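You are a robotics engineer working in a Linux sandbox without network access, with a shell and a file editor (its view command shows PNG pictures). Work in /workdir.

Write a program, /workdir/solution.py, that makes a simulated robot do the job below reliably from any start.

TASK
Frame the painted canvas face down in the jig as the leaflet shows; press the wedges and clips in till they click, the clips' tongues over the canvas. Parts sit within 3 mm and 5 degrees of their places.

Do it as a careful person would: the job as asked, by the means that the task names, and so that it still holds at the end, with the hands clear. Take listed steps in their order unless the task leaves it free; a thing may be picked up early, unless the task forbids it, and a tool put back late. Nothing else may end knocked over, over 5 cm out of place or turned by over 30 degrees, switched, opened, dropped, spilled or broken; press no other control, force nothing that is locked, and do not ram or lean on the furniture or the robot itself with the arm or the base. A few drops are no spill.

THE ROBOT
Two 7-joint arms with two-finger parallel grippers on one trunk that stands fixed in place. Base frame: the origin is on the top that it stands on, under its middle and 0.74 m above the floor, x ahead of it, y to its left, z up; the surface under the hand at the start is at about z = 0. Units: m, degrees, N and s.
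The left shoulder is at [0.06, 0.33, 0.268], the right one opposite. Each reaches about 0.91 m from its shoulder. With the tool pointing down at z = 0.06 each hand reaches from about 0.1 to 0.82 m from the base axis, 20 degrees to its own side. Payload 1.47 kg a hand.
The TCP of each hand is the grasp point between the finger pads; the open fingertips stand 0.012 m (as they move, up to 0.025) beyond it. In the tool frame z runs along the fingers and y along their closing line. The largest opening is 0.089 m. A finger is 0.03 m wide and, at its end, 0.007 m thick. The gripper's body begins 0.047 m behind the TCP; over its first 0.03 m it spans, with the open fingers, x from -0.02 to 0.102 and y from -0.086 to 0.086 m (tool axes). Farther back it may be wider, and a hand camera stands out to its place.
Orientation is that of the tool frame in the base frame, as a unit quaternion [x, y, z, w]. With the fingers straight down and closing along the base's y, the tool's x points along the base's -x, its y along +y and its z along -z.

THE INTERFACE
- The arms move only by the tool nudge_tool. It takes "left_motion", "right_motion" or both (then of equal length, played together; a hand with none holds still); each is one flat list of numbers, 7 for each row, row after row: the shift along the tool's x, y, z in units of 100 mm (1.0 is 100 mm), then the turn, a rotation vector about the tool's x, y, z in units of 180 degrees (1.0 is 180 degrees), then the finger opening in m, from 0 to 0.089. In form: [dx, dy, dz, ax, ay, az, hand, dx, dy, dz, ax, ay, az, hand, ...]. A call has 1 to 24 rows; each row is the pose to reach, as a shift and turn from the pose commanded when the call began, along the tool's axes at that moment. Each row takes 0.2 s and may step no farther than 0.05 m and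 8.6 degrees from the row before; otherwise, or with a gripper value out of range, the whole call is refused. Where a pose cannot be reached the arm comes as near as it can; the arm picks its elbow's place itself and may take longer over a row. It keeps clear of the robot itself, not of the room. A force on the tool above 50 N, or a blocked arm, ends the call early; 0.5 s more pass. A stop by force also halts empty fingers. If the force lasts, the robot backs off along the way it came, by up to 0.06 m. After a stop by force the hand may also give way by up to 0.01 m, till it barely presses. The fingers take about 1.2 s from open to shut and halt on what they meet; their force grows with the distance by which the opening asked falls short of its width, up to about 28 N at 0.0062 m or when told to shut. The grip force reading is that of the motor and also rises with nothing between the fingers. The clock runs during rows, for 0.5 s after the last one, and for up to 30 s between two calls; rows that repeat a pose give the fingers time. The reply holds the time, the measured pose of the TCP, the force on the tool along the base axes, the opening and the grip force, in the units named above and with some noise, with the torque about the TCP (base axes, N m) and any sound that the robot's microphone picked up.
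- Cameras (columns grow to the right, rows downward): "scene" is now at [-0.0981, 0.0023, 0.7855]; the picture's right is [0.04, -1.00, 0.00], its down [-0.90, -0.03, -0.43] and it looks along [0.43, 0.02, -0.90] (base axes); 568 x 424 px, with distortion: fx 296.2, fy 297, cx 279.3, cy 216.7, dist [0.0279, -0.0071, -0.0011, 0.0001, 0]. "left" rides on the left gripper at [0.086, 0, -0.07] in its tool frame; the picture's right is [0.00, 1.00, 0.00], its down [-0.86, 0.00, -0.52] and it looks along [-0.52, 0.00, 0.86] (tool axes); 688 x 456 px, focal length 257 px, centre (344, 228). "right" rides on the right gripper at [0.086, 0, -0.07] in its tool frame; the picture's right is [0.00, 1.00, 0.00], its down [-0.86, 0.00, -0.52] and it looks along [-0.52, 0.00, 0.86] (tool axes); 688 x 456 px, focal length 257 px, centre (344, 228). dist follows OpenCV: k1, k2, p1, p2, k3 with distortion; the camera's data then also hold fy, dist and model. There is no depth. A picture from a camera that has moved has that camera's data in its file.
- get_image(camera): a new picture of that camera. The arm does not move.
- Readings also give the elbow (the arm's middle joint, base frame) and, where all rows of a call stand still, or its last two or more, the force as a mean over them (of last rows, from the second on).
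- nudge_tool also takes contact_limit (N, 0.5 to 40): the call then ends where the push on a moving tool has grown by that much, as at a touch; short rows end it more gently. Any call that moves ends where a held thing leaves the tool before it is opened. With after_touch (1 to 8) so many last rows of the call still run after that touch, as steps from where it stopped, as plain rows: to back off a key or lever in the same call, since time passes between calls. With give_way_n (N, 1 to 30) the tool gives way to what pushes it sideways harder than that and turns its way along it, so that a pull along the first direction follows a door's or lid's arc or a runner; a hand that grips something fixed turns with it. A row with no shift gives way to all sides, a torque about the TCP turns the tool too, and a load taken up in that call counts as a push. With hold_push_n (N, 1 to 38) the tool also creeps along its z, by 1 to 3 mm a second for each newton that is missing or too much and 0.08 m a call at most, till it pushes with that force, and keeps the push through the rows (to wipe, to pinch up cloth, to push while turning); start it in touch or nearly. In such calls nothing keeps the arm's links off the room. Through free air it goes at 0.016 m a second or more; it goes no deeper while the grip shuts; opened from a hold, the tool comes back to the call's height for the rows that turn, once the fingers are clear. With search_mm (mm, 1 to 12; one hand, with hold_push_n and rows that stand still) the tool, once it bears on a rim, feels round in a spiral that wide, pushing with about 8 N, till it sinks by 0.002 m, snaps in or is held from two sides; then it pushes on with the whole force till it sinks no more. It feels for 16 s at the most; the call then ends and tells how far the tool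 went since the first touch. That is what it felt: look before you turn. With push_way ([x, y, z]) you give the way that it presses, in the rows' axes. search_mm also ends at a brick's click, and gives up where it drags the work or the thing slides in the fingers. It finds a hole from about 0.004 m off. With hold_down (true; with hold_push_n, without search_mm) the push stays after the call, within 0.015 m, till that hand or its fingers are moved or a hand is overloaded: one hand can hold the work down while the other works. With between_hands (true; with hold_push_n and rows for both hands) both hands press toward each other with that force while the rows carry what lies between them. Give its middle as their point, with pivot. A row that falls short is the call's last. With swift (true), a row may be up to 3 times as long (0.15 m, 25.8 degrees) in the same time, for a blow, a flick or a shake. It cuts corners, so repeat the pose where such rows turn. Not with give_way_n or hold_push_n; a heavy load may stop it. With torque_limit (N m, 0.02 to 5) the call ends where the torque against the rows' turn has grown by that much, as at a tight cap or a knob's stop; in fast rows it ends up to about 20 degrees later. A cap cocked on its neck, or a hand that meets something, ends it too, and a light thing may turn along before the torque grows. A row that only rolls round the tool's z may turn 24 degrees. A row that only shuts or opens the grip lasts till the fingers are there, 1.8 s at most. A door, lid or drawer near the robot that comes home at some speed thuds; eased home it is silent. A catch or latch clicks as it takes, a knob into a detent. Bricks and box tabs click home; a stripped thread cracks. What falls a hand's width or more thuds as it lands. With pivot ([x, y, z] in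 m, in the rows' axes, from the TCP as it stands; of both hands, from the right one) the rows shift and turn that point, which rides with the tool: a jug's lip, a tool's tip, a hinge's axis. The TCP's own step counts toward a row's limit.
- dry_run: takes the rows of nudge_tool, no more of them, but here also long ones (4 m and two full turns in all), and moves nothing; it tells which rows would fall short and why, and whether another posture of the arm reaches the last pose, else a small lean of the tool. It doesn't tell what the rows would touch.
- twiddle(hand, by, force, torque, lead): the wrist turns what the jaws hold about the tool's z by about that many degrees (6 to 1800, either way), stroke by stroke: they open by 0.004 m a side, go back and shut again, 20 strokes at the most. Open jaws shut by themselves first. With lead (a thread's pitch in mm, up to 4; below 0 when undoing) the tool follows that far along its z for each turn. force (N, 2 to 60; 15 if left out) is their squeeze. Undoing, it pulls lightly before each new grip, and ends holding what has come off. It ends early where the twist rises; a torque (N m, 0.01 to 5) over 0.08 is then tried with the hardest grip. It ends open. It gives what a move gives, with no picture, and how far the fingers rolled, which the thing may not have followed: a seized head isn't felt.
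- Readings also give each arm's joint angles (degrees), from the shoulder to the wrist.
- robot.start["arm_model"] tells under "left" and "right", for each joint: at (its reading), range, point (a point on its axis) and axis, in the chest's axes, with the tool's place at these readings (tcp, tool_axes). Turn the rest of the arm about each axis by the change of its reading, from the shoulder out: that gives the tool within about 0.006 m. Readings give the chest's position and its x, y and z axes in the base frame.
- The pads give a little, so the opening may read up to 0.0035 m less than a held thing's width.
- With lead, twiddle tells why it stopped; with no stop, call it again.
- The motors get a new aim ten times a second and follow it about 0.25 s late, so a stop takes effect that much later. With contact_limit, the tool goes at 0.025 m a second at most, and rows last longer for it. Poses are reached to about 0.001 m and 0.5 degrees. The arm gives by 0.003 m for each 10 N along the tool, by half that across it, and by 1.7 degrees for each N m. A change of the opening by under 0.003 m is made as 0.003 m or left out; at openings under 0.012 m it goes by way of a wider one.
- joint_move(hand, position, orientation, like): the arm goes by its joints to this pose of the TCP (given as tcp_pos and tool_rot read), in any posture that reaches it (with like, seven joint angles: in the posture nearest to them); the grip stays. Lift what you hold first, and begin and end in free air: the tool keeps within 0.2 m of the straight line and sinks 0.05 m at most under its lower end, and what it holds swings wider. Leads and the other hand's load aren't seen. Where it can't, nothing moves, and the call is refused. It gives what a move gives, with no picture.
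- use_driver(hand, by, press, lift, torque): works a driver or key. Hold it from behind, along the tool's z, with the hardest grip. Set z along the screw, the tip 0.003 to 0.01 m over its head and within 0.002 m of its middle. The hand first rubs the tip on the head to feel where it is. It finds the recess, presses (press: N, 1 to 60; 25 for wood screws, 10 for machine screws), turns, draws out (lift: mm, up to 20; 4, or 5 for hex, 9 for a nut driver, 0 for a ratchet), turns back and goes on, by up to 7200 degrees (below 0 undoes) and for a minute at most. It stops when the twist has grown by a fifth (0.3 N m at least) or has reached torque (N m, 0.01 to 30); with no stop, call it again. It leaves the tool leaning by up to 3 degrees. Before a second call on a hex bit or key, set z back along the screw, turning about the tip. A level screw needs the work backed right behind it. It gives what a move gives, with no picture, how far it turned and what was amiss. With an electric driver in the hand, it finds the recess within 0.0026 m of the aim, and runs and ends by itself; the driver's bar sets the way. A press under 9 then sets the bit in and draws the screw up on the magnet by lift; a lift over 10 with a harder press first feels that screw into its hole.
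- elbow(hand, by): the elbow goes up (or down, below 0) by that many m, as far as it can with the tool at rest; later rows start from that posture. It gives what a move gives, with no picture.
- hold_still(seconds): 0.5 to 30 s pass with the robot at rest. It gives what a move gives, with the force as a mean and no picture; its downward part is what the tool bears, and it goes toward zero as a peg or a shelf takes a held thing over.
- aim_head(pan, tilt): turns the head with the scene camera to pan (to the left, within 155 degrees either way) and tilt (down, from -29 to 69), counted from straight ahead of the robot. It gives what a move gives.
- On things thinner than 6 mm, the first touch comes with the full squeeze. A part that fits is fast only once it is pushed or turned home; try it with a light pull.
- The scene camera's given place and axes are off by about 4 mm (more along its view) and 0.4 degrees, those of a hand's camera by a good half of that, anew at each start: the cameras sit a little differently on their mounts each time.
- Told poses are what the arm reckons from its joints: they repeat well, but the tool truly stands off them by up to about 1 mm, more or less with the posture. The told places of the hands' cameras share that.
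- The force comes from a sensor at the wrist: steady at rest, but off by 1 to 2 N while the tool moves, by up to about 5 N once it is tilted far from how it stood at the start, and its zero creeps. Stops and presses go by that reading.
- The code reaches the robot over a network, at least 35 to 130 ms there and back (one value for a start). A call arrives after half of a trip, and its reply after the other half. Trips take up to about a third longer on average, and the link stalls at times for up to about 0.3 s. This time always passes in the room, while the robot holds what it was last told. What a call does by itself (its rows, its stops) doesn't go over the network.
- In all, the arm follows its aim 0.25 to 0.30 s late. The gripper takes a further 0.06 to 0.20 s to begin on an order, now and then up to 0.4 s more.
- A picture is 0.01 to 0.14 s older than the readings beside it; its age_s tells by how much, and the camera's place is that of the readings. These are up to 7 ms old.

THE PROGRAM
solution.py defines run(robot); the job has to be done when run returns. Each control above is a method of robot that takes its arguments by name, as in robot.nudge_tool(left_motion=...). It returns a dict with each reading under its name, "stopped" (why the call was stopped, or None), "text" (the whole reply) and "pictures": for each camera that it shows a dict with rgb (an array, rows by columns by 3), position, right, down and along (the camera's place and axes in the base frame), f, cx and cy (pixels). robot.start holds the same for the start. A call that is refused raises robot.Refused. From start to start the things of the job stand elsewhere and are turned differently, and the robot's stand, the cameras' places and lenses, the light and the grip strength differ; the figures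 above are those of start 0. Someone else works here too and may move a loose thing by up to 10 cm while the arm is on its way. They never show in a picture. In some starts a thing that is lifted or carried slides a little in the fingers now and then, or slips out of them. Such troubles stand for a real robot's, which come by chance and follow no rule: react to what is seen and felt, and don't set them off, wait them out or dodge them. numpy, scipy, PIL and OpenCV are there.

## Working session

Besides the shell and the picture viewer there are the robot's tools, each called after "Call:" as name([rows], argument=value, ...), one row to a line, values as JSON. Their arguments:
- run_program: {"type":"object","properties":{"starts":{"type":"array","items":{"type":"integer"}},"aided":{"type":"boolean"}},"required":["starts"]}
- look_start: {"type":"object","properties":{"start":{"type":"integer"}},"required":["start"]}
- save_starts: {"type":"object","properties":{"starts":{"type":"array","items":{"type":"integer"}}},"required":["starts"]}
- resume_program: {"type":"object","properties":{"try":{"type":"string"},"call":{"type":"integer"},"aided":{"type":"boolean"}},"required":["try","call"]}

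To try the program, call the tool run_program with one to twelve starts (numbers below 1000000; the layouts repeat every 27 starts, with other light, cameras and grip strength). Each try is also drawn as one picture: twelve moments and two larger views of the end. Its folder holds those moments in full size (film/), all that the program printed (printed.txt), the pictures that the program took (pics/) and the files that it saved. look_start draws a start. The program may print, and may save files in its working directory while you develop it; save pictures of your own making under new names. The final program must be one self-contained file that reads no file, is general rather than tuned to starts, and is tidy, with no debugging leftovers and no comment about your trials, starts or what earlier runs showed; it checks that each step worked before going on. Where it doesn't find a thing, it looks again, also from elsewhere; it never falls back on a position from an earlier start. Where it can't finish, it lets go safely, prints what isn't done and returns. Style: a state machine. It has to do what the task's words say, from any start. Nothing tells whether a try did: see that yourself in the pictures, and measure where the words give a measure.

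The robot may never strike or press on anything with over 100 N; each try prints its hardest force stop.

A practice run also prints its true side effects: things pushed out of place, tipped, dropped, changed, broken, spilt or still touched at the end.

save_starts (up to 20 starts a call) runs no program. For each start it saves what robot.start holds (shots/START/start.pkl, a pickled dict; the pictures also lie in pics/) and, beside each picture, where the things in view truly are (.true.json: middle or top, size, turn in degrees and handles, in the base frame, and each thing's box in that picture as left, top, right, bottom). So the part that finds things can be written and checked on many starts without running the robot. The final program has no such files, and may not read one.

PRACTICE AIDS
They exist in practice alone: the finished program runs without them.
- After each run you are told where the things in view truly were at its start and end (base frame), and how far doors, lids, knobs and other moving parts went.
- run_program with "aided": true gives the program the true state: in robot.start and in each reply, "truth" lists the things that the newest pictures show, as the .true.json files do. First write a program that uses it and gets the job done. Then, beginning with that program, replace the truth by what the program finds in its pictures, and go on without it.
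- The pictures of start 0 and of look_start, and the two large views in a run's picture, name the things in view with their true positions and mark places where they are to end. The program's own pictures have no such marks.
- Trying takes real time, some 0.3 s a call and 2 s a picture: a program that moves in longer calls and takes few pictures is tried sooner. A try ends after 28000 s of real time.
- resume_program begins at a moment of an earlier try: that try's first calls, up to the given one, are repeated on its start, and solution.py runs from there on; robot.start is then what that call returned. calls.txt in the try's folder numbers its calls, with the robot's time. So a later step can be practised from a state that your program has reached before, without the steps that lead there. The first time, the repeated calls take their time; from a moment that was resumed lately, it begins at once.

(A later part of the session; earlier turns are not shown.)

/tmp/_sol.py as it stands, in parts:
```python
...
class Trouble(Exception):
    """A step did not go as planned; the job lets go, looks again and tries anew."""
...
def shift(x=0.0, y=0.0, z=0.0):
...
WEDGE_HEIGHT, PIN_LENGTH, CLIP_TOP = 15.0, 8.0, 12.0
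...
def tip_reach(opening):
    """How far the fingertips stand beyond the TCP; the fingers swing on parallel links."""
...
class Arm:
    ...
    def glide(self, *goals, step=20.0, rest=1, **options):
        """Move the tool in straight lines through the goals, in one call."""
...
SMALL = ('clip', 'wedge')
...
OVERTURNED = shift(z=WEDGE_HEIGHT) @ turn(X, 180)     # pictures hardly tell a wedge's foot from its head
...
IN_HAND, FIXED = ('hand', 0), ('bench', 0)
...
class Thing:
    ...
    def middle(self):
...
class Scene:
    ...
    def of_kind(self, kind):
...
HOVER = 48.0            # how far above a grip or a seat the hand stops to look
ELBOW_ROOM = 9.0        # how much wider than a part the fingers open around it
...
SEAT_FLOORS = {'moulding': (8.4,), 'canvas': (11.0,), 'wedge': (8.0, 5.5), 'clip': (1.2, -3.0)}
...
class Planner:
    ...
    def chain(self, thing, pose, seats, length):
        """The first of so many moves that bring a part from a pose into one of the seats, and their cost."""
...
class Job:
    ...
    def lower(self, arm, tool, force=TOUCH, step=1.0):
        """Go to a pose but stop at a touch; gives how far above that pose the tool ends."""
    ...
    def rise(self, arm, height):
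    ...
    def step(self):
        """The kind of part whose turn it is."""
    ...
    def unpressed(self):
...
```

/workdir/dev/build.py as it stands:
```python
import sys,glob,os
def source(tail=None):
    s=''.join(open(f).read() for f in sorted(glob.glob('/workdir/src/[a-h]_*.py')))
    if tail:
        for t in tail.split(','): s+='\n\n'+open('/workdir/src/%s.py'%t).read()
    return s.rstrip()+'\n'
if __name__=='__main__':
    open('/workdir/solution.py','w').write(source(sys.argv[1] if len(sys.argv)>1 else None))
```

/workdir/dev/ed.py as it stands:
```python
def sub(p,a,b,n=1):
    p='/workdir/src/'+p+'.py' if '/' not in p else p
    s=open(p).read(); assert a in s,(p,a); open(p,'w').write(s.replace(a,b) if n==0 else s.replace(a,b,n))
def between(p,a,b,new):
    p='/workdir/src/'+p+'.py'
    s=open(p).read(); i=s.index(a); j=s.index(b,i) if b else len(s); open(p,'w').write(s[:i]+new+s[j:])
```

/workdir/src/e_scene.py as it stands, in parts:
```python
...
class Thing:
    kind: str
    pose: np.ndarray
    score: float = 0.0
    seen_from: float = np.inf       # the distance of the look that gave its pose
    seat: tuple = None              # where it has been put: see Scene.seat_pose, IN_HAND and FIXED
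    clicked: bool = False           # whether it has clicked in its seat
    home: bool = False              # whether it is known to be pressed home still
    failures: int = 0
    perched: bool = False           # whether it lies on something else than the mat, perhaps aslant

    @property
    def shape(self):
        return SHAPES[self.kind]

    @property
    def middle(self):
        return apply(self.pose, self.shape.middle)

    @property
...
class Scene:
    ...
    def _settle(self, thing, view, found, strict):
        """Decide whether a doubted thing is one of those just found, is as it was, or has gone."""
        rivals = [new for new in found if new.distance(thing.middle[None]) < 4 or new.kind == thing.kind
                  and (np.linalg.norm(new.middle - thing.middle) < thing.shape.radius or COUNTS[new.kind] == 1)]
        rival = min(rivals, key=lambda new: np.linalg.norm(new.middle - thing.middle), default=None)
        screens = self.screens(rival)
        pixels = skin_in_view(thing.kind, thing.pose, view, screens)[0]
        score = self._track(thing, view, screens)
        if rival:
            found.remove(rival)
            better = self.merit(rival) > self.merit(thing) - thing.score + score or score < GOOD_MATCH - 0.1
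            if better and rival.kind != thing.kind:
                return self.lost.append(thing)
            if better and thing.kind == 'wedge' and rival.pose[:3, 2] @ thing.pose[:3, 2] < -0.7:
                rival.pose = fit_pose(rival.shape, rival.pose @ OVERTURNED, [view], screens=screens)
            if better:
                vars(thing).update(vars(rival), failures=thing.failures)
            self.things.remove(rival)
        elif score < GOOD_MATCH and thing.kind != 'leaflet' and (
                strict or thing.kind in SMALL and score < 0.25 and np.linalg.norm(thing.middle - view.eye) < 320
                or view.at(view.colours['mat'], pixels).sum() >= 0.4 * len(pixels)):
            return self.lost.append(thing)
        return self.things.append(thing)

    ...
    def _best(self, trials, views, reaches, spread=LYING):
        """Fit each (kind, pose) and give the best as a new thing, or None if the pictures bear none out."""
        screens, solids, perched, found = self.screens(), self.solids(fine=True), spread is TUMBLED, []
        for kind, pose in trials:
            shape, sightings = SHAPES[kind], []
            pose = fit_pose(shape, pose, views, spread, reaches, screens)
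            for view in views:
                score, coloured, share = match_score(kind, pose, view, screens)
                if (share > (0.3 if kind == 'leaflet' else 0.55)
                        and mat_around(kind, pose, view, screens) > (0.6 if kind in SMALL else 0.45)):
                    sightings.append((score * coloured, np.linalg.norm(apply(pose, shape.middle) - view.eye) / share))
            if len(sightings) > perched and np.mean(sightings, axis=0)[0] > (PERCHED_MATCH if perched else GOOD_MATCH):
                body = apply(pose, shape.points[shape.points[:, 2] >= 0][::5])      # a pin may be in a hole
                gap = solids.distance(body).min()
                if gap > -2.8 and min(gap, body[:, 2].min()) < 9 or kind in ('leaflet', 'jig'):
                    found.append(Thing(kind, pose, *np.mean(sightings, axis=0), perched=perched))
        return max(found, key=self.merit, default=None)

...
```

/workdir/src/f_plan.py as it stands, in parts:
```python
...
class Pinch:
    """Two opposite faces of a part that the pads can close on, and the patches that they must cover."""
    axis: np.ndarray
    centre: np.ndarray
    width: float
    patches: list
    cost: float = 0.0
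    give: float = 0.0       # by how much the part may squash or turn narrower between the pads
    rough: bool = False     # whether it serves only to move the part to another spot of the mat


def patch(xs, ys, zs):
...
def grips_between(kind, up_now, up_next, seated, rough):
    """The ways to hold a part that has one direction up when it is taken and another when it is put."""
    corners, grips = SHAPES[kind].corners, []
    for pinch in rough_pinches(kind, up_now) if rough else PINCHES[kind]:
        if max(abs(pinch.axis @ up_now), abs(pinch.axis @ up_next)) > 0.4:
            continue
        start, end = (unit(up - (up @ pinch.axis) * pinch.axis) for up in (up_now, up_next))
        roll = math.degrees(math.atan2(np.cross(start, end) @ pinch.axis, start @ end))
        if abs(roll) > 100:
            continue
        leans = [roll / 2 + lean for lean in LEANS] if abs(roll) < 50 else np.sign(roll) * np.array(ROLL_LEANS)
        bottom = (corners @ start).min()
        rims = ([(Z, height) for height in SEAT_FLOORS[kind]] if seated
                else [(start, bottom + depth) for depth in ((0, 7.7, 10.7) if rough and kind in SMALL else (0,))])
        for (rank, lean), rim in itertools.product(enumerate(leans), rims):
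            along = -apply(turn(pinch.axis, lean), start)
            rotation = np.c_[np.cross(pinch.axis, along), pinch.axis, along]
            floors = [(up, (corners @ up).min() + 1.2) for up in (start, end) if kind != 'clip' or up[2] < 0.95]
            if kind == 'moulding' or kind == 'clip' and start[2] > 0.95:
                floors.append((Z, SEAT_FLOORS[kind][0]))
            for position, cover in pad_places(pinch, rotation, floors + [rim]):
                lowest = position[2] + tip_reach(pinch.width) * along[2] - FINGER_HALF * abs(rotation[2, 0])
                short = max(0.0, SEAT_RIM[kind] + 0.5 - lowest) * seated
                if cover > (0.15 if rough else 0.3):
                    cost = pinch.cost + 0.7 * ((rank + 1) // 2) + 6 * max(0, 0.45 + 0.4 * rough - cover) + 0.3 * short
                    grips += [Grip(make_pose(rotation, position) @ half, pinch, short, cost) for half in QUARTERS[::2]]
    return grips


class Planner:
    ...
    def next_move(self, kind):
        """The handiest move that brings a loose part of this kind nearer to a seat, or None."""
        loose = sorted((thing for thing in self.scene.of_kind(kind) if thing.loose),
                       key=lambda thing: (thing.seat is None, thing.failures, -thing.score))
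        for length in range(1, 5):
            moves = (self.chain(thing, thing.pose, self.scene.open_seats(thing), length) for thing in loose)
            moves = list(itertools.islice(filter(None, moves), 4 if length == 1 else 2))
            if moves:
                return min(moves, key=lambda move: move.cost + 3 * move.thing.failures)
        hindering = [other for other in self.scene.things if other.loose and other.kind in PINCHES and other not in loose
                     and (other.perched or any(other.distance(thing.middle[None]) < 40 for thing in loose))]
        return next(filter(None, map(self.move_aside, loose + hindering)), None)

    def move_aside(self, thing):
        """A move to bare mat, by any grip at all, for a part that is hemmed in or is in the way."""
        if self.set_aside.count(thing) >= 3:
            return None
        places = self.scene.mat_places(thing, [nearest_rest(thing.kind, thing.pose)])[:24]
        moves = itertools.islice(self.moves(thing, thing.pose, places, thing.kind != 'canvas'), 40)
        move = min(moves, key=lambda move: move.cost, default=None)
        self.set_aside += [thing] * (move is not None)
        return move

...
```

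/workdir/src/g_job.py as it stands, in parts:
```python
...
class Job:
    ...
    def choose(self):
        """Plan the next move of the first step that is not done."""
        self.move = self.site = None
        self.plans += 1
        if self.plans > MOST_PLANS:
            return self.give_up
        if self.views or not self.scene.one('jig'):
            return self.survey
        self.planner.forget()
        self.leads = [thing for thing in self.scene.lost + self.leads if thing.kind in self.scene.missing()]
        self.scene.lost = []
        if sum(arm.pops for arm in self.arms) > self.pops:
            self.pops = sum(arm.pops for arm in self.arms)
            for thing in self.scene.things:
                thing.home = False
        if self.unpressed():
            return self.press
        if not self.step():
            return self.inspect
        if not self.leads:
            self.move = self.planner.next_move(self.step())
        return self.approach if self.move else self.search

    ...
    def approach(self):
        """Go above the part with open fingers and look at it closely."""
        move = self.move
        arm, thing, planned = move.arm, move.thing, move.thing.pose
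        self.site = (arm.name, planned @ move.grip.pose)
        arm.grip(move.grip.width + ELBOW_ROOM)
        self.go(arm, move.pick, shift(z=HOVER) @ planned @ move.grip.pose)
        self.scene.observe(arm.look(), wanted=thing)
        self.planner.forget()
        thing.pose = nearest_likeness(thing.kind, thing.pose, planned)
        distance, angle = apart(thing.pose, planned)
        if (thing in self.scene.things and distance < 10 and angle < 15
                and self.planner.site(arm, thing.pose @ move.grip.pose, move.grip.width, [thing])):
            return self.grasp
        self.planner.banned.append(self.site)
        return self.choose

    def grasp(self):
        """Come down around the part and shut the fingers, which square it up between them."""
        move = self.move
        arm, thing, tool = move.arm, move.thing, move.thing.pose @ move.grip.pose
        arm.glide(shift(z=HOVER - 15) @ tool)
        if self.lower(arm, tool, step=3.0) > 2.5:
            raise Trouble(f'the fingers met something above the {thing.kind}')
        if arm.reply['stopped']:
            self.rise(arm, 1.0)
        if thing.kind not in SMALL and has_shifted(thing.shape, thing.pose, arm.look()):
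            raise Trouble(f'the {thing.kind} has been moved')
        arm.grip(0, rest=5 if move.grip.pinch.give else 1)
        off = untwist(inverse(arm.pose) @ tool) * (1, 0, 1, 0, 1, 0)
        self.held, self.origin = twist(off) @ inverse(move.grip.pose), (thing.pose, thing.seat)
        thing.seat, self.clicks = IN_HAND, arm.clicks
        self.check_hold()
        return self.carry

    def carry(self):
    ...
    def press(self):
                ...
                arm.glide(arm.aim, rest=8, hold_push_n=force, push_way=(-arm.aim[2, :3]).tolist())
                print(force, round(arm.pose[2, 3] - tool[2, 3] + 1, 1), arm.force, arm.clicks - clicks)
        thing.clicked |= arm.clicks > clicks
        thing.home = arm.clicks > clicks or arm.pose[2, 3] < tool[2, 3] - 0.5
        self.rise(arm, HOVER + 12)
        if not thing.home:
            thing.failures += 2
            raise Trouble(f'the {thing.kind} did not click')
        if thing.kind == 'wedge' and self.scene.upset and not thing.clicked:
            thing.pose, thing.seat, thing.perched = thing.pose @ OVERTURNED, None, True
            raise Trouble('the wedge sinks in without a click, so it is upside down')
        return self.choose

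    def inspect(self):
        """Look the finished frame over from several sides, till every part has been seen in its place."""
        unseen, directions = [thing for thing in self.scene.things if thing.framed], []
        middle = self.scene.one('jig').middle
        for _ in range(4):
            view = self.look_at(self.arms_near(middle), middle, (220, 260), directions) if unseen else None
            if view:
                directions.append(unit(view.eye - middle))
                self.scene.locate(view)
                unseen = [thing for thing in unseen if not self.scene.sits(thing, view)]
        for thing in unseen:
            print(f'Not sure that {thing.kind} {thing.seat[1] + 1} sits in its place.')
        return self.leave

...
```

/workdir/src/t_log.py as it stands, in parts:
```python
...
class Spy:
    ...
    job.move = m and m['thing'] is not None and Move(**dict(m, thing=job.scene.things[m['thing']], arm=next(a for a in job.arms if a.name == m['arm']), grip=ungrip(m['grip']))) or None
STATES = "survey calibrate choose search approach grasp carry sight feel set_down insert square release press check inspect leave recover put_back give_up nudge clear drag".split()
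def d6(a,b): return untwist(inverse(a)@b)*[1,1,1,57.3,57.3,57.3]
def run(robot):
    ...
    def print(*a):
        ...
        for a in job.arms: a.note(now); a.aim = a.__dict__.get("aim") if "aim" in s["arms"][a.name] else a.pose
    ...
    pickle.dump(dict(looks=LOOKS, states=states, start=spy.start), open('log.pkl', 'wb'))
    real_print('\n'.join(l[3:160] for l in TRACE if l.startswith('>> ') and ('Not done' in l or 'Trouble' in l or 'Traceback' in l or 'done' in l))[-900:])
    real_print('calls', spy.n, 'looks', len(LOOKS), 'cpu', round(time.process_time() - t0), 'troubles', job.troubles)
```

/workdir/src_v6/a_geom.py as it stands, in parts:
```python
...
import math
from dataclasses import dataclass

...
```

View /tmp/a.png

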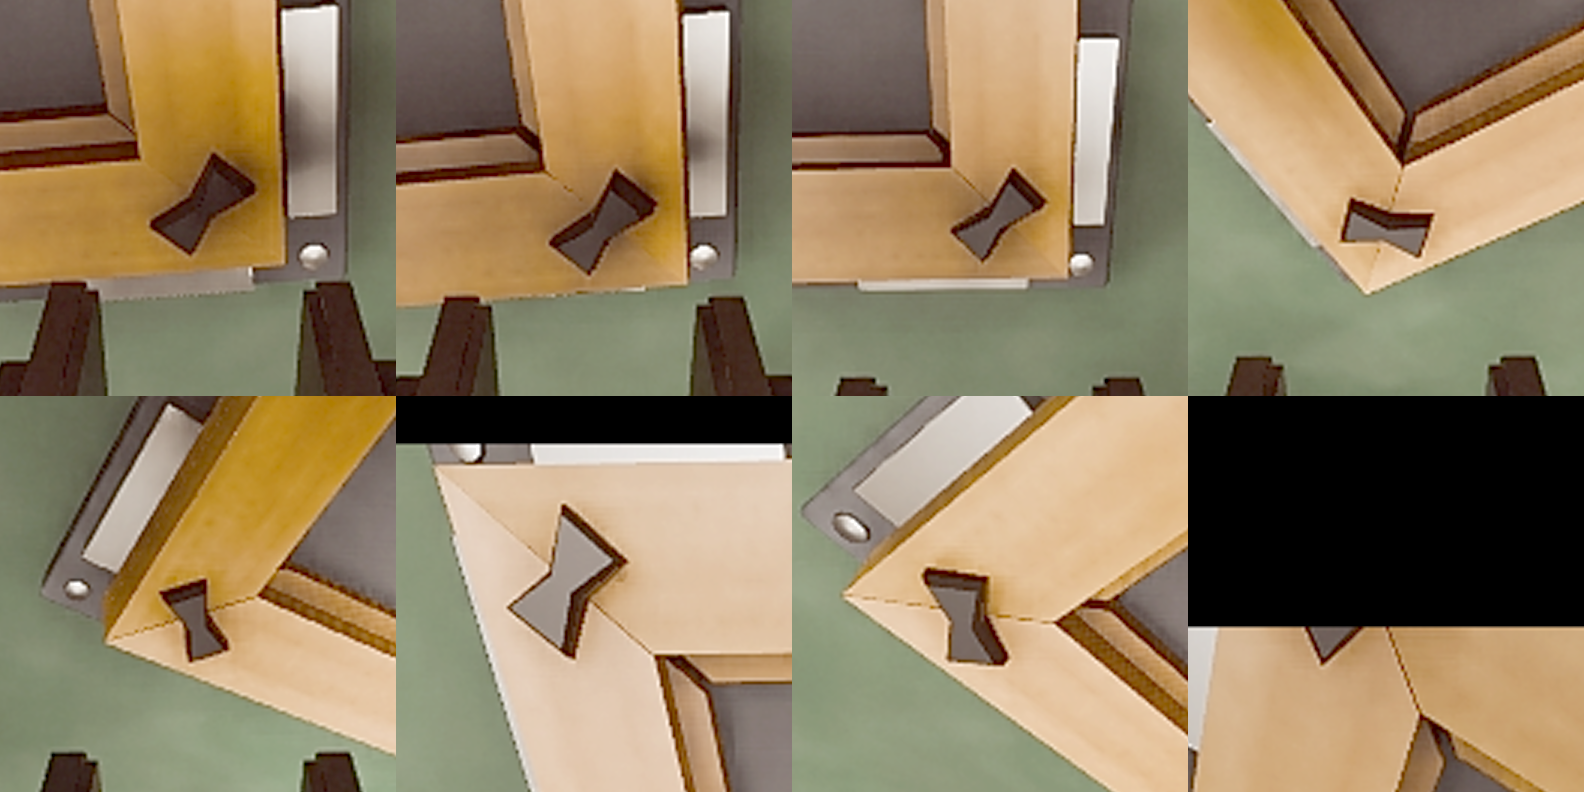

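```bash
cd /workdir/dev; python3 - <<'E'
from ed import *
sub('e_scene',"""    perched: bool = False           # whether it lies on something else than the mat, perhaps aslant
""","""    perched: bool = False           # whether it lies on something else than the mat, perhaps aslant
    tumbled: bool = False           # whether it is a wedge that may stand on its head
""")
sub('e_scene',"vars(thing).update(vars(rival), failures=thing.failures)","vars(thing).update(vars(rival), failures=thing.failures, tumbled=thing.tumbled)")
sub('e_scene',"""                    found.append(Thing(kind, pose, *np.mean(sightings, axis=0), perched=perched))""",
"""                    found.append(Thing(kind, pose, *np.mean(sightings, axis=0), perched=perched,
                                       tumbled=self.upset and kind == 'wedge'))""")
sub('f_plan',"""        rims = ([(Z, height) for height in SEAT_FLOORS[kind]] if seated
                else [(start, bottom + depth) for depth in ((0, 7.7, 10.7) if rough and kind in SMALL else (0,))])
""","""        rims = [(Z, height) for height in SEAT_FLOORS[kind]] if seated else [(start, (corners @ start).min())]
""")
sub('f_plan',"""        bottom = (corners @ start).min()
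""","")
sub('f_plan',"""    cost: float

    @property
    def outcome""","""    cost: float
    gauging: bool = False       # whether the part is only felt where it stands

    @property
    def outcome""")
sub('f_plan',"""        for length in range(1, 5):
            moves = (self.chain(""","""        for thing in loose:
            move = thing.tumbled and thing.pose[2, 2] > 0.9 and (self.gauging(thing) or self.move_aside(thing))
            if move:
                return move
        for length in range(1, 5):
            moves = (self.chain(""")
sub('f_plan',"""    def move_aside(self, thing):""","""    def gauging(self, thing):
        \"\"\"A move that brings the fingers straight down over a part on the mat, or None.\"\"\"
        for move in self.moves(thing, thing.pose, [(thing.pose, None, 0.0)] * (not thing.perched)):
            if move.grip.pose[2, 2] < -0.999:
                return replace(move, gauging=True)
        return None

    def move_aside(self, thing):""")
sub('a_geom',"from dataclasses import dataclass","from dataclasses import dataclass, replace")
sub('g_job',"""            return self.grasp
""","""            return self.gauge if move.gauging else self.grasp
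""")
sub('g_job',"""    def grasp(self):""","""    def gauge(self):
        \"\"\"Pinch a wedge at its waist and at its very top; it is narrower there if it stands on its head.\"\"\"
        arm, thing, grip = self.move.arm, self.move.thing, self.move.grip
        arm.grip(0)
        arm.glide(shift(z=WEDGE_HEIGHT + 8) @ thing.pose @ grip.pose)
        if self.lower(arm, thing.pose @ grip.pose, 2.0) < 2:
            raise Trouble('the wedge is not under the fingertips')
        top, widths = shift(z=tip_reach(grip.width) - tip_reach(0)) @ arm.pose, []
        self.rise(arm, 5)
        for depth in (7.0, 1.2):
            arm.grip(grip.width + ELBOW_ROOM)
            self.lower(arm, shift(z=-depth) @ top)
            arm.grip(0, rest=1)
            widths.append(arm.width)
        arm.grip(grip.width + ELBOW_ROOM)
        self.rise(arm, HOVER)
        print('gauge', widths)
        if widths[0] - widths[1] > 0.6:
            thing.pose = thing.pose @ OVERTURNED
        else:
            thing.tumbled = False
        return self.choose

    def grasp(self):""")
sub('g_job',"""        thing.seat, self.clicks = IN_HAND, arm.clicks
""","""        thing.seat, self.clicks = IN_HAND, arm.clicks
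        if thing.kind == 'wedge' and thing.pose[2, 2] < 0.9:
            thing.tumbled = self.scene.upset = True
""")
sub('g_job',"""        if thing.kind == 'wedge' and self.scene.upset and not thing.clicked:
            thing.pose, thing.seat, thing.perched = thing.pose @ OVERTURNED, None, True
            raise Trouble('the wedge sinks in without a click, so it is upside down')
""","")
sub('g_job',"""        for thing in unseen:
            print(f'Not sure that {thing.kind} {thing.seat[1] + 1} sits in its place.')
""","""        for thing in self.scene.things:
            if thing in unseen or thing.framed and thing.kind in SMALL and not thing.clicked:
                print(f'Not sure that {thing.kind} {thing.seat[1] + 1} sits as it should.')
""")
sub('t_log','"survey calibrate','"gauge survey calibrate')
sub('t_log',"or 'done' in l","or 'done' in l or 'Not sure' in l")
E
cat > ../src/t_y.py <<'E'
def STOP(job,name):
    job.scene.things=[t for t in job.scene.things if t.middle[0]>-30]
    if not job.scene.upset:
        job.scene.upset=True
        for t in job.scene.of_kind('wedge'): t.tumbled=t.loose
    return job.troubles>12 or job.sweeps>1 or job.plans>90 or job.step()=='canvas' and not job.unpressed()
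RESUMES=[('039_start18',196,'choose')]
E
python3 build.py t_log,t_y
```

```text
(no output)
```

Call:
resume_program(try="039_start18", call=196)

```text
start 18: the program ran to its end; ended at 2562 s after 1206 calls; force stops 0; side effects: none; picture: runs/044_start18/film.png
truly, at the start (base frame, m): frame molding middle [0.274, 0.095, 0.009], turned -176.0 degrees; frame molding middle [0.315, 0.158, 0.009], turned 180.0 degrees; frame molding middle [0.357, -0.289, 0.009], turned 1.0 degrees; frame molding middle [0.278, -0.383, 0.009], turned -2.0 degrees; painted canvas middle [0.374, -0.545, 0.013], turned -81.0 degrees; corner wedge middle [0.177, 0.151, 0.008], turned 78.0 degrees; canvas clip middle [0.133, 0.232, 0.008], turned -104.0 degrees; corner wedge middle [0.304, 0.257, 0.008], turned 43.0 degrees; canvas clip middle [0.094, 0.155, 0.008], turned 168.0 degrees; corner wedge middle [0.549, 0.122, 0.008], turned -62.0 degrees; canvas clip middle [0.301, 0.381, 0.008], turned -38.0 degrees; corner wedge middle [0.331, 0.21, 0.008], turned -83.0 degrees; canvas clip middle [0.576, 0.214, 0.008], turned 64.0 degrees; framing leaflet middle [0.606, -0.165, 0.133], turned -91.0 degrees; clip block middle [0.35, 0.32, 0.007], turned -90.0 degrees
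truly, at the end (base frame, m): frame molding middle [0.305, -0.011, 0.021], turned 180.0 degrees; frame molding middle [0.394, -0.1, 0.021], turned 90.0 degrees; frame molding middle [0.306, -0.189, 0.021], turned 0.0 degrees; frame molding middle [0.217, -0.099, 0.021], turned -90.0 degrees; painted canvas middle [0.374, -0.545, 0.013], turned -81.0 degrees; corner wedge middle [0.216, -0.011, 0.027], turned 180.0 degrees; canvas clip middle [0.133, 0.232, 0.008], turned -104.0 degrees; corner wedge middle [0.302, 0.08, 0.008], turned 135.0 degrees; canvas clip middle [0.094, 0.155, 0.008], turned 168.0 degrees; corner wedge middle [0.14, -0.039, 0.008], turned 45.0 degrees; canvas clip middle [0.301, 0.381, 0.008], turned -38.0 degrees; corner wedge middle [0.394, -0.011, 0.027], turned -90.0 degrees; clip block middle [0.35, 0.32, 0.007], turned -90.0 degrees; framing leaflet middle [0.606, -0.165, 0.133], turned -91.0 degrees

calls 1402 looks 173 cpu 274 troubles 2
```

```bash
cd /workdir/dev; grep -E "^(>>|== (approach|search|press))|snap" ../runs/044_start18/trace.txt | cut -c1-150
```

```text
>> resumed ('039_start18', 196, 'choose')
== approach @196 cpu1 wedge [ 443. -186.    7.]->[300.  80.] right w22 cost3.4
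== approach @199 cpu3 wedge [ 441. -189.    7.]->[300.  80.] left w24 cost3.4
>> held wedge [0. 0. 0. 0. 0. 0.] 1.0 err [ 0.37 -0.18  0.22]
>> put True [-0.37  0.37  0.    0.   -0.   -0.01] 0.83
== approach @215 cpu3 wedge [300.  80.   8.]->[300.  80.] right w12 cost0.0
>> gauge [11.9, 0.0]
== approach @233 cpu4 wedge [548. 123.   7.]->[548. 123.] left w22 cost1.0
>> gauge [22.1, 0.0]
== approach @250 cpu11 wedge [300.  81.   8.]->[293.  80.] right w22 cost11.8
>> held wedge [ 0.01 -0.05 -0.09  0.    0.   -0.  ] 0.69 err [-0.14  1.06 -0.25]
>> put True [  0.61  -5.88  -0.83 -21.8   -0.     0.  ] 0.9
== approach @267 cpu15 wedge [298.  81.   6.]->[303.  80.] right w22 cost6.7
>> held wedge [ 0.01  0.45 -0.3  -0.03  0.01  0.01] 0.72 err [-0.14  1.06 -0.25]
>> put True [  -0.9     1.78   -2.51   -0.53  -33.71 -175.04] 0.67
== approach @282 cpu16 wedge [305.  81.   8.]->[305.  81.] right w12 cost0.0
>> gauge [11.9, 0.0]
== approach @298 cpu22 wedge [305.  81.   8.]->[293.  80.] right w22 cost11.8
>> held wedge [-0.    0.08  0.15  0.01 -0.    0.  ] 0.61 err [-0.14  1.06 -0.25]
>> put True [   0.49   -5.98   -1.06    0.3   -34.03 -176.73] 0.86
== approach @313 cpu25 wedge [297.  80.   6.]->[303.  80.] right w22 cost6.7
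>> held wedge [ 0.   -0.45 -0.29  0.02 -0.    0.01] 0.7 err [-0.14  1.06 -0.25]
>> put True [ 0.07 -1.93 -2.57 21.8  -0.01  0.05] 0.76
== approach @328 cpu26 wedge [306.  80.   8.]->[306.  80.] right w12 cost0.0
>> gauge [11.9, 0.0]
== approach @344 cpu31 wedge [305.  82.   8.]->[293.  80.] right w22 cost11.8
>> held wedge [-0.    1.26  2.5  -0.12 -0.   -0.  ] 0.61 err [-0.14  1.06 -0.25]
>> put True [  0.85  -5.83  -0.69 -21.8   -0.36   0.07] 0.93
== approach @359 cpu34 wedge [298.  81.   6.]->[303.  80.] right w22 cost6.7
>> held wedge [-0.    0.37 -0.24 -0.02  0.    0.  ] 0.7 err [-0.14  1.06 -0.25]
>> put True [ -0.26  -1.44  -1.22 -21.8    0.09   0.49] 0.7
== approach @373 cpu35 wedge [302.  80.   8.]->[302.  80.] right w12 cost0.0
>> gauge [11.9, 0.0]
== approach @389 cpu41 wedge [302.  80.   8.]->[360.  73.] right w22 cost11.8
>> held wedge [-0.04 -0.07  0.11 -0.09  0.   -0.01] 0.74 err [-0.14  1.06 -0.25]
>> put True [ 0.24  5.23  0.81 21.8  -1.45 -0.28] 0.88
== approach @405 cpu45 wedge [360.  79.   6.]->[303.  80.] right w22 cost6.5
>> held wedge [-0.01 -0.44 -0.28  0.01 -0.    0.  ] 0.77 err [-0.14  1.06 -0.25]
>> put True [ 0.48 -1.49 -2.39 21.8  -0.04  0.23] 0.71
== approach @419 cpu45 wedge [305.  80.   8.]->[305.  80.] right w12 cost0.0
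>> gauge [11.9, 0.0]
== approach @435 cpu51 wedge [305.  82.   8.]->[360.  87.] left w22 cost11.8
>> held wedge [ 0.2  -0.   -0.    0.01 -0.    0.  ] 0.96 err [ 0.37 -0.18  0.22]
>> put True [  0.1   -5.85  -0.74 -21.8   -0.05   0.01] 0.92
== approach @453 cpu55 wedge [360.  82.   6.]->[302.  82.] left w22 cost6.8
>> held wedge [-0.01 -0.22  0.15 -0.02  0.01  0.01] 0.67 err [ 0.37 -0.18  0.22]
>> put True [ -0.45   1.5   -2.4   -0.12  33.96 176.36] 0.77
== approach @468 cpu56 wedge [303.  84.   7.]->[303.  84.] right w12 cost0.0
>> gauge [11.9, 0.0]
== approach @485 cpu61 wedge [303.  83.   7.]->[293.  80.] right w22 cost11.8
>> held wedge [-0.02  0.03  0.03  0.13  0.   -0.  ] 0.59 err [-0.14  1.06 -0.25]
>> put True [   0.64   -5.98   -1.07    0.33  -34.03 -176.73] 0.88
== approach @499 cpu64 wedge [297.  81.   6.]->[303.  80.] right w22 cost6.7
>> held wedge [-0.01 -0.42 -0.27  0.02 -0.01  0.01] 0.72 err [-0.14  1.06 -0.25]
>> put True [ 0.2  -2.26 -2.7  21.8  -0.17  0.86] 0.75
== approach @514 cpu65 wedge [306.  80.   8.]->[306.  80.] right w12 cost0.0
>> gauge [11.9, 0.0]
== approach @530 cpu71 wedge [306.  81.   8.]->[293.  80.] right w22 cost11.8
>> held wedge [ 0.01  0.03  0.07  0.01 -0.   -0.  ] 0.67 err [-0.14  1.06 -0.25]
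>> put True [  0.77  -5.82  -0.67 -21.8   -0.09   0.02] 0.92
== approach @545 cpu74 wedge [298.  81.   6.]->[303.  80.] right w22 cost6.7
>> held wedge [-0.01  0.32 -0.21 -0.02 -0.   -0.01] 0.72 err [-0.14  1.06 -0.25]
>> put True [ -0.3    1.15  -2.26 -21.8    0.08   0.43] 0.7
== approach @560 cpu76 wedge [305.  80.   8.]->[305.  80.] right w12 cost0.0
>> gauge [11.9, 0.0]
== approach @576 cpu81 wedge [305.  81.   7.]->[300.  73.] right w22 cost11.8
>> held wedge [-0.11  0.03 -0.06 -0.01  0.   -0.01] 0.76 err [-0.14  1.06 -0.25]
>> put True [ 0.61  5.45  0.25 21.8  -1.99 -0.38] 0.86
== approach @592 cpu85 wedge [300.  79.   6.]->[303.  80.] right w22 cost6.5
>> held wedge [-0.   -0.37 -0.24  0.02  0.   -0.  ] 0.74 err [-0.14  1.06 -0.25]
>> put True [ 0.28 -0.99 -2.2  21.8   0.03 -0.14] 0.77
== approach @606 cpu86 wedge [305.  80.   8.]->[305.  80.] right w12 cost0.0
>> gauge [11.9, 0.0]
== approach @622 cpu91 wedge [304.  82.   8.]->[293.  80.] right w22 cost11.8
>> held wedge [ 0.02  0.17  0.33  0.01 -0.   -0.  ] 0.67 err [-0.14  1.06 -0.25]
>> put True [  1.02  -6.01  -1.14 -21.8    0.05  -0.01] 0.88
== approach @637 cpu95 wedge [297.  81.   6.]->[303.  80.] right w22 cost6.7
>> held wedge [-0.02 -0.39  0.24 -0.11  0.    0.  ] 0.68 err [-0.14  1.06 -0.25]
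>> put True [ -0.55   1.66  -2.46  -0.07  34.   176.54] 0.64
== approach @651 cpu96 wedge [305.  81.   8.]->[305.  81.] right w12 cost0.0
>> gauge [11.9, 0.0]
== approach @667 cpu101 wedge [305.  81.   8.]->[293.  80.] right w22 cost11.8
>> held wedge [-0.01  0.14  0.25  0.11 -0.   -0.  ] 0.63 err [-0.14  1.06 -0.25]
>> put True [   0.74   -5.47    0.22    0.3   -34.03 -176.73] 0.92
== approach @682 cpu104 wedge [299.  81.   6.]->[303.  80.] right w22 cost6.7
>> held wedge [-0.   -0.33 -0.22  0.02 -0.01  0.01] 0.71 err [-0.14  1.06 -0.25]
>> put True [-0.04 -1.43 -2.37 21.8  -0.11  0.59] 0.75
== approach @697 cpu105 wedge [305.  80.   8.]->[305.  80.] right w12 cost0.0
>> gauge [11.9, 0.0]
== approach @713 cpu110 wedge [305.  82.   8.]->[360.  87.] left w22 cost11.8
>> held wedge [ 0.19 -0.1  -0.19  0.01 -0.01  0.01] 0.97 err [ 0.37 -0.18  0.22]
>> put True [ -0.33  -6.23  -1.69 -21.8    0.42  -0.08] 0.92
== approach @731 cpu114 wedge [360.  83.   6.]->[302.  82.] left w22 cost6.8
>> held wedge [ 0.01  0.32 -0.23 -0.03  0.    0.  ] 0.75 err [ 0.37 -0.18  0.22]
>> put True [ -0.62   1.75  -2.5   -0.02  34.03 176.7 ] 0.76
== approach @746 cpu116 wedge [303.  84.   7.]->[303.  84.] right w12 cost0.0
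>> gauge [11.9, 0.0]
== approach @763 cpu122 wedge [549. 121.   8.]->[240.  73.] left w22 cost12.2
>> held wedge [ 0.17 -0.2  -0.38  0.01  0.   -0.  ] 0.91 err [ 0.37 -0.18  0.22]
>> put True [ -1.04  -5.79  -0.6    7.23  33.85 175.75] 0.81
== approach @780 cpu126 wedge [240.  78.   6.]->[362.  78.] right w22 cost6.5
>> held wedge [-0.02 -0.36 -0.24  0.02 -0.01  0.01] 0.72 err [-0.14  1.06 -0.25]
>> put True [-0.22 -1.06 -2.22 21.8  -0.01  0.04] 0.5
== approach @798 cpu128 wedge [363.  77.   7.]->[363.  77.] right w12 cost0.0
== approach @802 cpu137 wedge [365.  77.   7.]->[240.  80.] right w22 cost8.1
>> held wedge [0. 0. 0. 0. 0. 0.] 1.0 err [-0.14  1.06 -0.25]
>> put True [ -3.29  -2.1   -0.     0.     0.   -10.94] 0.85
== approach @816 cpu138 wedge [239.  76.   7.]->[239.  76.] right w12 cost0.0
>> gauge [11.9, 0.0]
== approach @831 cpu145 wedge [239.  75.   7.]->[145. -35.] right w22 cost14.0
>> held wedge [-0.04 -0.06  0.13 -0.01 -0.01 -0.01] 0.75 err [-0.14  1.06 -0.25]
>> put True [ -0.08   6.38  -2.07  -0.05 -34.04 176.76] 0.94
== approach @846 cpu149 wedge [143. -37.   6.]->[362.  78.] right w22 cost7.8
>> held wedge [ 0.01  0.44 -0.29 -0.03  0.   -0.  ] 0.72 err [-0.14  1.06 -0.25]
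>> put True [  0.33   0.35  -1.94  -0.38  33.8  175.51] 0.59
== approach @862 cpu151 wedge [305.  84.   8.]->[305.  84.] right w12 cost0.0
>> gauge [11.9, 0.0]
== approach @877 cpu152 wedge [363.  77.   8.]->[363.  77.] right w12 cost1.1
>> gauge [11.9, 0.0]
== approach @892 cpu158 wedge [363.  77.   7.]->[145. -35.] right w22 cost14.5
>> held wedge [ 0.01  0.03  0.07  0.01  0.   -0.  ] 0.66 err [-0.14  1.06 -0.25]
>> put True [  0.2   -6.26  -1.77 -21.8    0.02  -0.  ] 0.88
== approach @907 cpu163 wedge [143. -38.   6.]->[263.  80.] right w22 cost8.1
>> held wedge [ 0.01  0.65 -0.43 -0.01  0.01  0.01] 0.72 err [-0.14  1.06 -0.25]
>> put True [ -0.42   1.35  -2.34 -21.8    0.07   0.36] 0.71
== approach @923 cpu165 wedge [306.  86.   7.]->[306.  86.] right w12 cost0.0
>> gauge [11.9, 0.0]
== approach @939 cpu165 wedge [265.  80.   8.]->[265.  80.] right w12 cost0.0
>> gauge [11.9, 0.0]
== approach @954 cpu172 wedge [265.  79.   8.]->[145. -35.] right w22 cost14.6
>> held wedge [-0.05 -0.06  0.13 -0.01  0.   -0.  ] 0.8 err [-0.14  1.06 -0.25]
>> put True [ 0.01  6.16 -1.51 21.8  -0.23 -0.04] 0.92
== approach @969 cpu176 wedge [142. -38.   6.]->[263.  80.] right w22 cost8.0
>> held wedge [-0.01 -0.54 -0.36  0.03 -0.01  0.01] 0.74 err [-0.14  1.06 -0.25]
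>> put True [-0.05 -1.67 -2.47 21.8  -0.05  0.27] 0.75
== approach @985 cpu178 wedge [307.  88.   7.]->[307.  88.] right w12 cost0.0
>> gauge [11.9, 0.0]
== approach @1001 cpu178 wedge [265.  80.   8.]->[265.  80.] right w12 cost0.0
>> gauge [11.9, 0.0]
== approach @1016 cpu185 wedge [307.  88.   7.]->[145. -35.] right w22 cost14.3
>> held wedge [ 0.    0.01 -0.02 -0.01  0.01  0.  ] 0.69 err [-0.14  1.06 -0.25]
>> put True [-0.2   5.86 -0.76 21.8  -0.11 -0.02] 0.79
== approach @1031 cpu188 wedge [142. -38.   6.]->[317.  80.] right w22 cost8.0
>> held wedge [-0.    1.31  0.86  0.   -0.    0.  ] 0.68 err [-0.14  1.06 -0.25]
>> put True [-0.5  -0.42 -1.97 21.8   0.17 -0.86] 0.81
== approach @1049 cpu190 wedge [316.  81.   8.]->[316.  81.] right w12 cost0.0
>> gauge [11.9, 0.0]
== approach @1065 cpu191 wedge [266.  80.   8.]->[266.  80.] right w12 cost0.0
>> gauge [11.9, 0.0]
== approach @1080 cpu197 wedge [266.  80.   8.]->[145. -35.] right w22 cost14.1
>> held wedge [ 0.01  0.08  0.17  0.01  0.   -0.  ] 0.62 err [-0.14  1.06 -0.25]
>> put True [  -0.18   -5.82   -0.67    0.13  -34.04 -176.75] 0.94
== approach @1095 cpu200 wedge [141. -38.   6.]->[263.  80.] right w22 cost7.7
>> held wedge [-0.    0.52  0.34  0.02 -0.    0.01] 0.67 err [-0.14  1.06 -0.25]
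>> put True [ 0.04 -1.6  -2.44 21.8   0.02 -0.09] 0.77
== approach @1111 cpu202 wedge [265.  80.   8.]->[265.  80.] right w12 cost0.0
>> gauge [11.9, 0.0]
== approach @1127 cpu208 wedge [265.  82.   8.]->[145. -35.] right w22 cost14.1
>> held wedge [ 0.05 -0.02 -0.03  0.01 -0.   -0.  ] 0.8 err [-0.14  1.06 -0.25]
>> put True [ -0.12  -6.29  -1.84 -21.8    0.12  -0.02] 0.93
== approach @1142 cpu212 wedge [142. -37.   6.]->[263.  80.] right w22 cost7.7
>> held wedge [-0.02 -2.16  1.4  -0.19  0.    0.  ] 0.7 err [-0.14  1.06 -0.25]
>> put True [ -0.43   1.23  -2.29 -21.8   -0.1   -0.5 ] 0.78
== approach @1158 cpu213 wedge [265.  80.   8.]->[265.  80.] right w12 cost0.0
>> gauge [11.9, 0.0]
== approach @1174 cpu219 wedge [320.  80.   8.]->[145. -35.] right w22 cost14.1
>> held wedge [-0.02 -0.07  0.14 -0.01  0.01  0.  ] 0.84 err [-0.14  1.06 -0.25]
>> put True [ 0.16  6.26 -1.76 21.8  -0.15 -0.03] 0.9
== approach @1189 cpu223 wedge [142. -37.   6.]->[317.  80.] right w22 cost8.0
>> held wedge [ 0.01  0.82  0.53  0.21 -0.    0.  ] 0.66 err [-0.14  1.06 -0.25]
>> put True [-0.86 -1.26 -2.3  21.8  -0.05  0.27] 0.81
== approach @1207 cpu224 wedge [315.  81.   8.]->[315.  81.] right w12 cost0.0
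>> gauge [11.9, 0.0]
== approach @1223 cpu225 wedge [266.  80.   8.]->[266.  80.] right w12 cost0.0
== approach @1226 cpu228 wedge [266.  80.   8.]->[140. -40.] right w12 cost6.1
>> held wedge [0. 0. 0. 0. 0. 0.] 1.0 err [-0.14  1.06 -0.25]
>> put True [ 0.31 -0.27  0.    0.    0.   -0.51] 0.83
== approach @1240 cpu229 wedge [140. -40.   8.]->[140. -40.] right w12 cost1.1
>> gauge [11.9, 0.0]
== approach @1255 cpu235 wedge [318.  80.   8.]->[293.  80.] right w22 cost12.0
>> held wedge [-0.01  0.08  0.14  0.12 -0.    0.  ] 0.58 err [-0.14  1.06 -0.25]
>> put True [   0.99   -5.34    0.54    0.03  -34.04 -176.76] 0.89
== approach @1271 cpu239 wedge [299.  81.   6.]->[303.  80.] right w22 cost6.7
>> held wedge [-0.   -0.74 -0.47  0.02  0.   -0.  ] 0.75 err [-0.14  1.06 -0.25]
>> put True [ 0.14 -0.77 -2.11 21.8   0.05 -0.25] 0.73
== approach @1286 cpu240 wedge [304.  80.   8.]->[304.  80.] right w12 cost0.0
>> gauge [11.9, 0.0]
== approach @1302 cpu247 wedge [304.  82.   8.]->[360.  87.] left w22 cost11.8
>> held wedge [ 0.2  -0.02 -0.04  0.    0.   -0.  ] 0.96 err [ 0.37 -0.18  0.22]
>> put True [  0.41  -6.17  -1.53 -21.8    0.26  -0.05] 0.92
== approach @1320 cpu252 wedge [360.  83.   6.]->[302.  82.] left w22 cost6.8
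>> held wedge [ 0.01  0.36 -0.25 -0.02 -0.   -0.  ] 0.71 err [ 0.37 -0.18  0.22]
>> put True [ -0.23   1.39  -2.36  -0.14  33.95 176.3 ] 0.75
== approach @1335 cpu254 wedge [303.  84.   7.]->[303.  84.] right w12 cost0.0
>> gauge [11.9, 0.0]
== approach @1352 cpu260 wedge [302.  83.   8.]->[255.  75.] left w22 cost12.6
>> held wedge [ 0.19 -0.16 -0.3   0.01 -0.    0.  ] 0.92 err [ 0.37 -0.18  0.22]
>> put True [ -0.5   -5.69  -0.35   1.05  34.02 176.64] 0.81
== approach @1369 cpu266 wedge [259.  78.   6.]->[303.  80.] right w22 cost6.6
>> held wedge [-0.01 -0.48 -0.31  0.02 -0.    0.  ] 0.75 err [-0.14  1.06 -0.25]
>> put True [-0.37 -0.97 -2.19 21.8  -0.04  0.23] 0.74
== approach @1386 cpu267 wedge [304.  80.   8.]->[304.  80.] right w12 cost0.0
>> gauge [11.9, 0.0]
== approach @1402 cpu273 wedge [304.  81.   8.]->[293.  80.] right w22 cost11.8
```

```bash
cd /workdir/dev; python3 - <<'E'
from ed import *
sub('g_job',"for depth in (7.0, 1.2):","for depth in (7.0, 1.2, 1.6, 2.0, 2.4, 2.8, 3.2, 3.6, 4.0):")
sub('g_job',"""            widths.append(arm.width)""","""            widths.append((round(top[2,3]-arm.pose[2,3],1),round(arm.width,1)))""")
sub('g_job',"if widths[0] - widths[1] > 0.6:","if 0:")
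E
sed -i "s/    return job.troubles>12.*/    return job.plans>18 and not any(t.tumbled for t in job.scene.things) or job.plans>20 or name=='grasp' and not job.move.thing.tumbled/" ../src/t_y.py; python3 build.py t_log,t_y
```

```text
(no output)
```

Call:
resume_program(try="039_start18", call=196)

```text
start 18: the program ran to its end; ended at 623 s after 167 calls; force stops 0; side effects: none; picture: runs/045_start18/film.png
truly, at the start (base frame, m): frame molding middle [0.274, 0.095, 0.009], turned -176.0 degrees; frame molding middle [0.315, 0.158, 0.009], turned 180.0 degrees; frame molding middle [0.357, -0.289, 0.009], turned 1.0 degrees; frame molding middle [0.278, -0.383, 0.009], turned -2.0 degrees; painted canvas middle [0.374, -0.545, 0.013], turned -81.0 degrees; corner wedge middle [0.177, 0.151, 0.008], turned 78.0 degrees; canvas clip middle [0.133, 0.232, 0.008], turned -104.0 degrees; corner wedge middle [0.304, 0.257, 0.008], turned 43.0 degrees; canvas clip middle [0.094, 0.155, 0.008], turned 168.0 degrees; corner wedge middle [0.549, 0.122, 0.008], turned -62.0 degrees; canvas clip middle [0.301, 0.381, 0.008], turned -38.0 degrees; corner wedge middle [0.331, 0.21, 0.008], turned -83.0 degrees; canvas clip middle [0.576, 0.214, 0.008], turned 64.0 degrees; framing leaflet middle [0.606, -0.165, 0.133], turned -91.0 degrees; clip block middle [0.35, 0.32, 0.007], turned -90.0 degrees
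truly, at the end (base frame, m): frame molding middle [0.305, -0.011, 0.021], turned 180.0 degrees; frame molding middle [0.394, -0.1, 0.021], turned 90.0 degrees; frame molding middle [0.306, -0.189, 0.021], turned 0.0 degrees; frame molding middle [0.217, -0.099, 0.021], turned -90.0 degrees; painted canvas middle [0.374, -0.545, 0.013], turned -81.0 degrees; canvas clip middle [0.133, 0.232, 0.008], turned -104.0 degrees; corner wedge middle [0.299, 0.08, 0.008], turned 135.0 degrees; canvas clip middle [0.094, 0.155, 0.008], turned 168.0 degrees; corner wedge middle [0.535, 0.124, 0.008], turned -62.0 degrees; canvas clip middle [0.301, 0.381, 0.008], turned -38.0 degrees; canvas clip middle [0.576, 0.214, 0.008], turned 64.0 degrees; clip block middle [0.35, 0.32, 0.007], turned -90.0 degrees; framing leaflet middle [0.606, -0.165, 0.133], turned -91.0 degrees
Trouble: the right arm fell short
calls 363 looks 11 cpu 10 troubles 3
```

```bash
cd /workdir/dev; grep -E "^(>>|== (approach|search|press))|snap" ../runs/045_start18/trace.txt | sed 's/np.float64//g' | cut -c1-250 | head -20; grep -A9 "== gauge" ../runs/045_start18/trace.txt | head -10 | cut -c1-120
```

```text
>> resumed ('039_start18', 196, 'choose')
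== approach @196 cpu1 wedge [ 443. -186.    7.]->[300.  80.] right w22 cost3.4
== approach @199 cpu3 wedge [ 441. -189.    7.]->[300.  80.] left w24 cost3.4
>> held wedge [0. 0. 0. 0. 0. 0.] 1.0 err [ 0.37 -0.18  0.22]
>> put True [-0.79 -0.09  0.    0.   -0.    0.23] 0.89
== approach @215 cpu4 wedge [300.  79.   8.]->[300.  79.] right w12 cost0.0
>> Trouble: the right arm fell short
== approach @244 cpu4 wedge [548. 123.   7.]->[548. 123.] left w22 cost1.0
>> gauge [((6.8), 22.1), ((0.7), 0.0), ((0.2), 0.0), ((0.1), 0.0), ((0.2), 0.0), ((0.3), 0.0), ((0.3), 0.0), ((0.2), 0.0), ((0.2), 0.0)]
== approach @282 cpu5 wedge [299.  80.   8.]->[299.  80.] left w12 cost0.0
>> gauge [((7.2), 11.9), ((0.7), 0.0), ((0.7), 0.0), ((0.6), 0.0), ((0.6), 0.0), ((2.9), 11.2), ((4.1), 11.9), ((4.2), 11.9), ((4.3), 11.9)]
== approach @318 cpu6 wedge [549. 122.   8.]->('wedge', 3) left w22 cost2.0
== approach @321 cpu7 wedge [534. 125.   8.]->[534. 125.] left w12 cost1.3
>> gauge [((7.8), 11.9), ((0.7), 0.0), ((0.7), 0.0), ((0.7), 0.0), ((0.7), 0.0), ((2.9), 11.9), ((2.9), 11.9), ((3.0), 11.9), ((4.4), 11.9)]
== approach @358 cpu8 wedge [535. 125.   8.]->('wedge', 0) right w12 cost1.1
== gauge @221 cpu4
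222 t403 nudge r  p[300.   80.   73.9] F[-0.7  0.2  0.6] w0.0  
223 t404 nudge r  p[300.2  80.2  48.9] F[-0.3  0.   0.9] w0.0  
224 t408 nudge r cont=2.0 p[300.5  80.6  38.6] F[-0.6  0.2  1.2] w0.0 TOUCH 
225 t409 nudge r  p[300.2  80.3  43.9] F[-0.5 -0.1  0.5] w0.0  
226 t410 nudge r  p[300.2  80.3  43.8] F[-0.3  0.3  0.4] w20.8  
227 t413 nudge r cont=3.0 p[300.4  80.3  31.8] F[-0.7  0.2  0.9] w20.8  
228 t415 nudge r  p[300.5  80.3  32. ] F[-0.5  0.2  1.3] w11.9  
229 t416 nudge r  p[300.5  80.3  31.9] F[-0.4  0.3  0.5] w20.8  
230 t418 nudge r cont=3.0 p[300.5  80.2  38. ] F[-0.5  0.1  0.9] w20.8  
```

```bash
cd /workdir/dev; python3 - <<'E'
from ed import *
between('g_job',"        top, widths = shift(z=tip_reach(grip.width)","    def grasp(self):","""        top, widths = shift(z=tip_reach(grip.width) - tip_reach(0)) @ arm.pose, []
        for depth in (7.0, 1.5, 1.9, 2.3, 2.7, 3.1):
            if len(widths) < 2:
                self.rise(arm, 6)
                arm.grip(grip.width + ELBOW_ROOM)
                self.lower(arm, shift(z=-depth) @ top)
                arm.grip(0, rest=1)
                widths += [arm.width] * (arm.width > 5)
                print('gauge', depth, round(top[2, 3] - arm.pose[2, 3], 1), arm.width)
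                arm.grip(grip.width + ELBOW_ROOM)
        self.rise(arm, HOVER)
        thing.tumbled = len(widths) == 2 and widths[0] - widths[1] > 0.5
        if thing.tumbled:
            thing.pose, thing.failures = thing.pose @ OVERTURNED, thing.failures + 1
        return self.choose

""")
sub('g_job',"""        top, widths = shift(z=tip_reach(grip.width) - tip_reach(0)) @ arm.pose, []
        for depth in (7.0, 1.5, 1.9, 2.3, 2.7, 3.1):
            if len(widths) < 2:
                self.rise(arm, 6)
                arm.grip(grip.width + ELBOW_ROOM)
                self.lower(arm, shift(z=-depth) @ top)
                arm.grip(0, rest=1)
                widths += [arm.width] * (arm.width > 5)
                print('gauge', depth, round(top[2, 3] - arm.pose[2, 3], 1), arm.width)
                arm.grip(grip.width + ELBOW_ROOM)
""","""        top, widths = shift(z=tip_reach(grip.width) - tip_reach(0)) @ arm.pose, []
        self.rise(arm, 5)
        arm.grip(grip.width + ELBOW_ROOM)
        for depth in (7.0, 1.5, 1.9, 2.3, 2.7, 3.1):
            arm.glide(shift(z=5) @ top)
            self.lower(arm, shift(z=-depth) @ top)
            arm.grip(0, rest=1)
            widths += [arm.width] * (arm.width > 5)
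            print('gauge', depth, round(top[2, 3] - arm.pose[2, 3], 1), arm.width)
            arm.grip(grip.width + ELBOW_ROOM)
            if len(widths) == 2:
                break
""")
sub('f_plan',"""            move = thing.tumbled and thing.pose[2, 2] > 0.9 and (self.gauging(thing) or self.move_aside(thing))
""","""            doubtful = thing.tumbled and thing.pose[2, 2] > 0.9 and thing.failures < 5
            move = doubtful and (self.gauging(thing) or self.move_aside(thing))
""")
E
cat > ../src/t_y.py <<'E'
def STOP(job,name):
    job.scene.things=[t for t in job.scene.things if t.middle[0]>-30]
    if not job.scene.upset:
        job.scene.upset=True
        for t in job.scene.of_kind('wedge'): t.tumbled=t.loose
    return job.troubles>6 or job.sweeps>1 or job.plans>30 or job.step()=='canvas' and not job.unpressed()
RESUMES=[('039_start18',196,'choose')]
E
python3 build.py t_log,t_y
```

```text
(no output)
```

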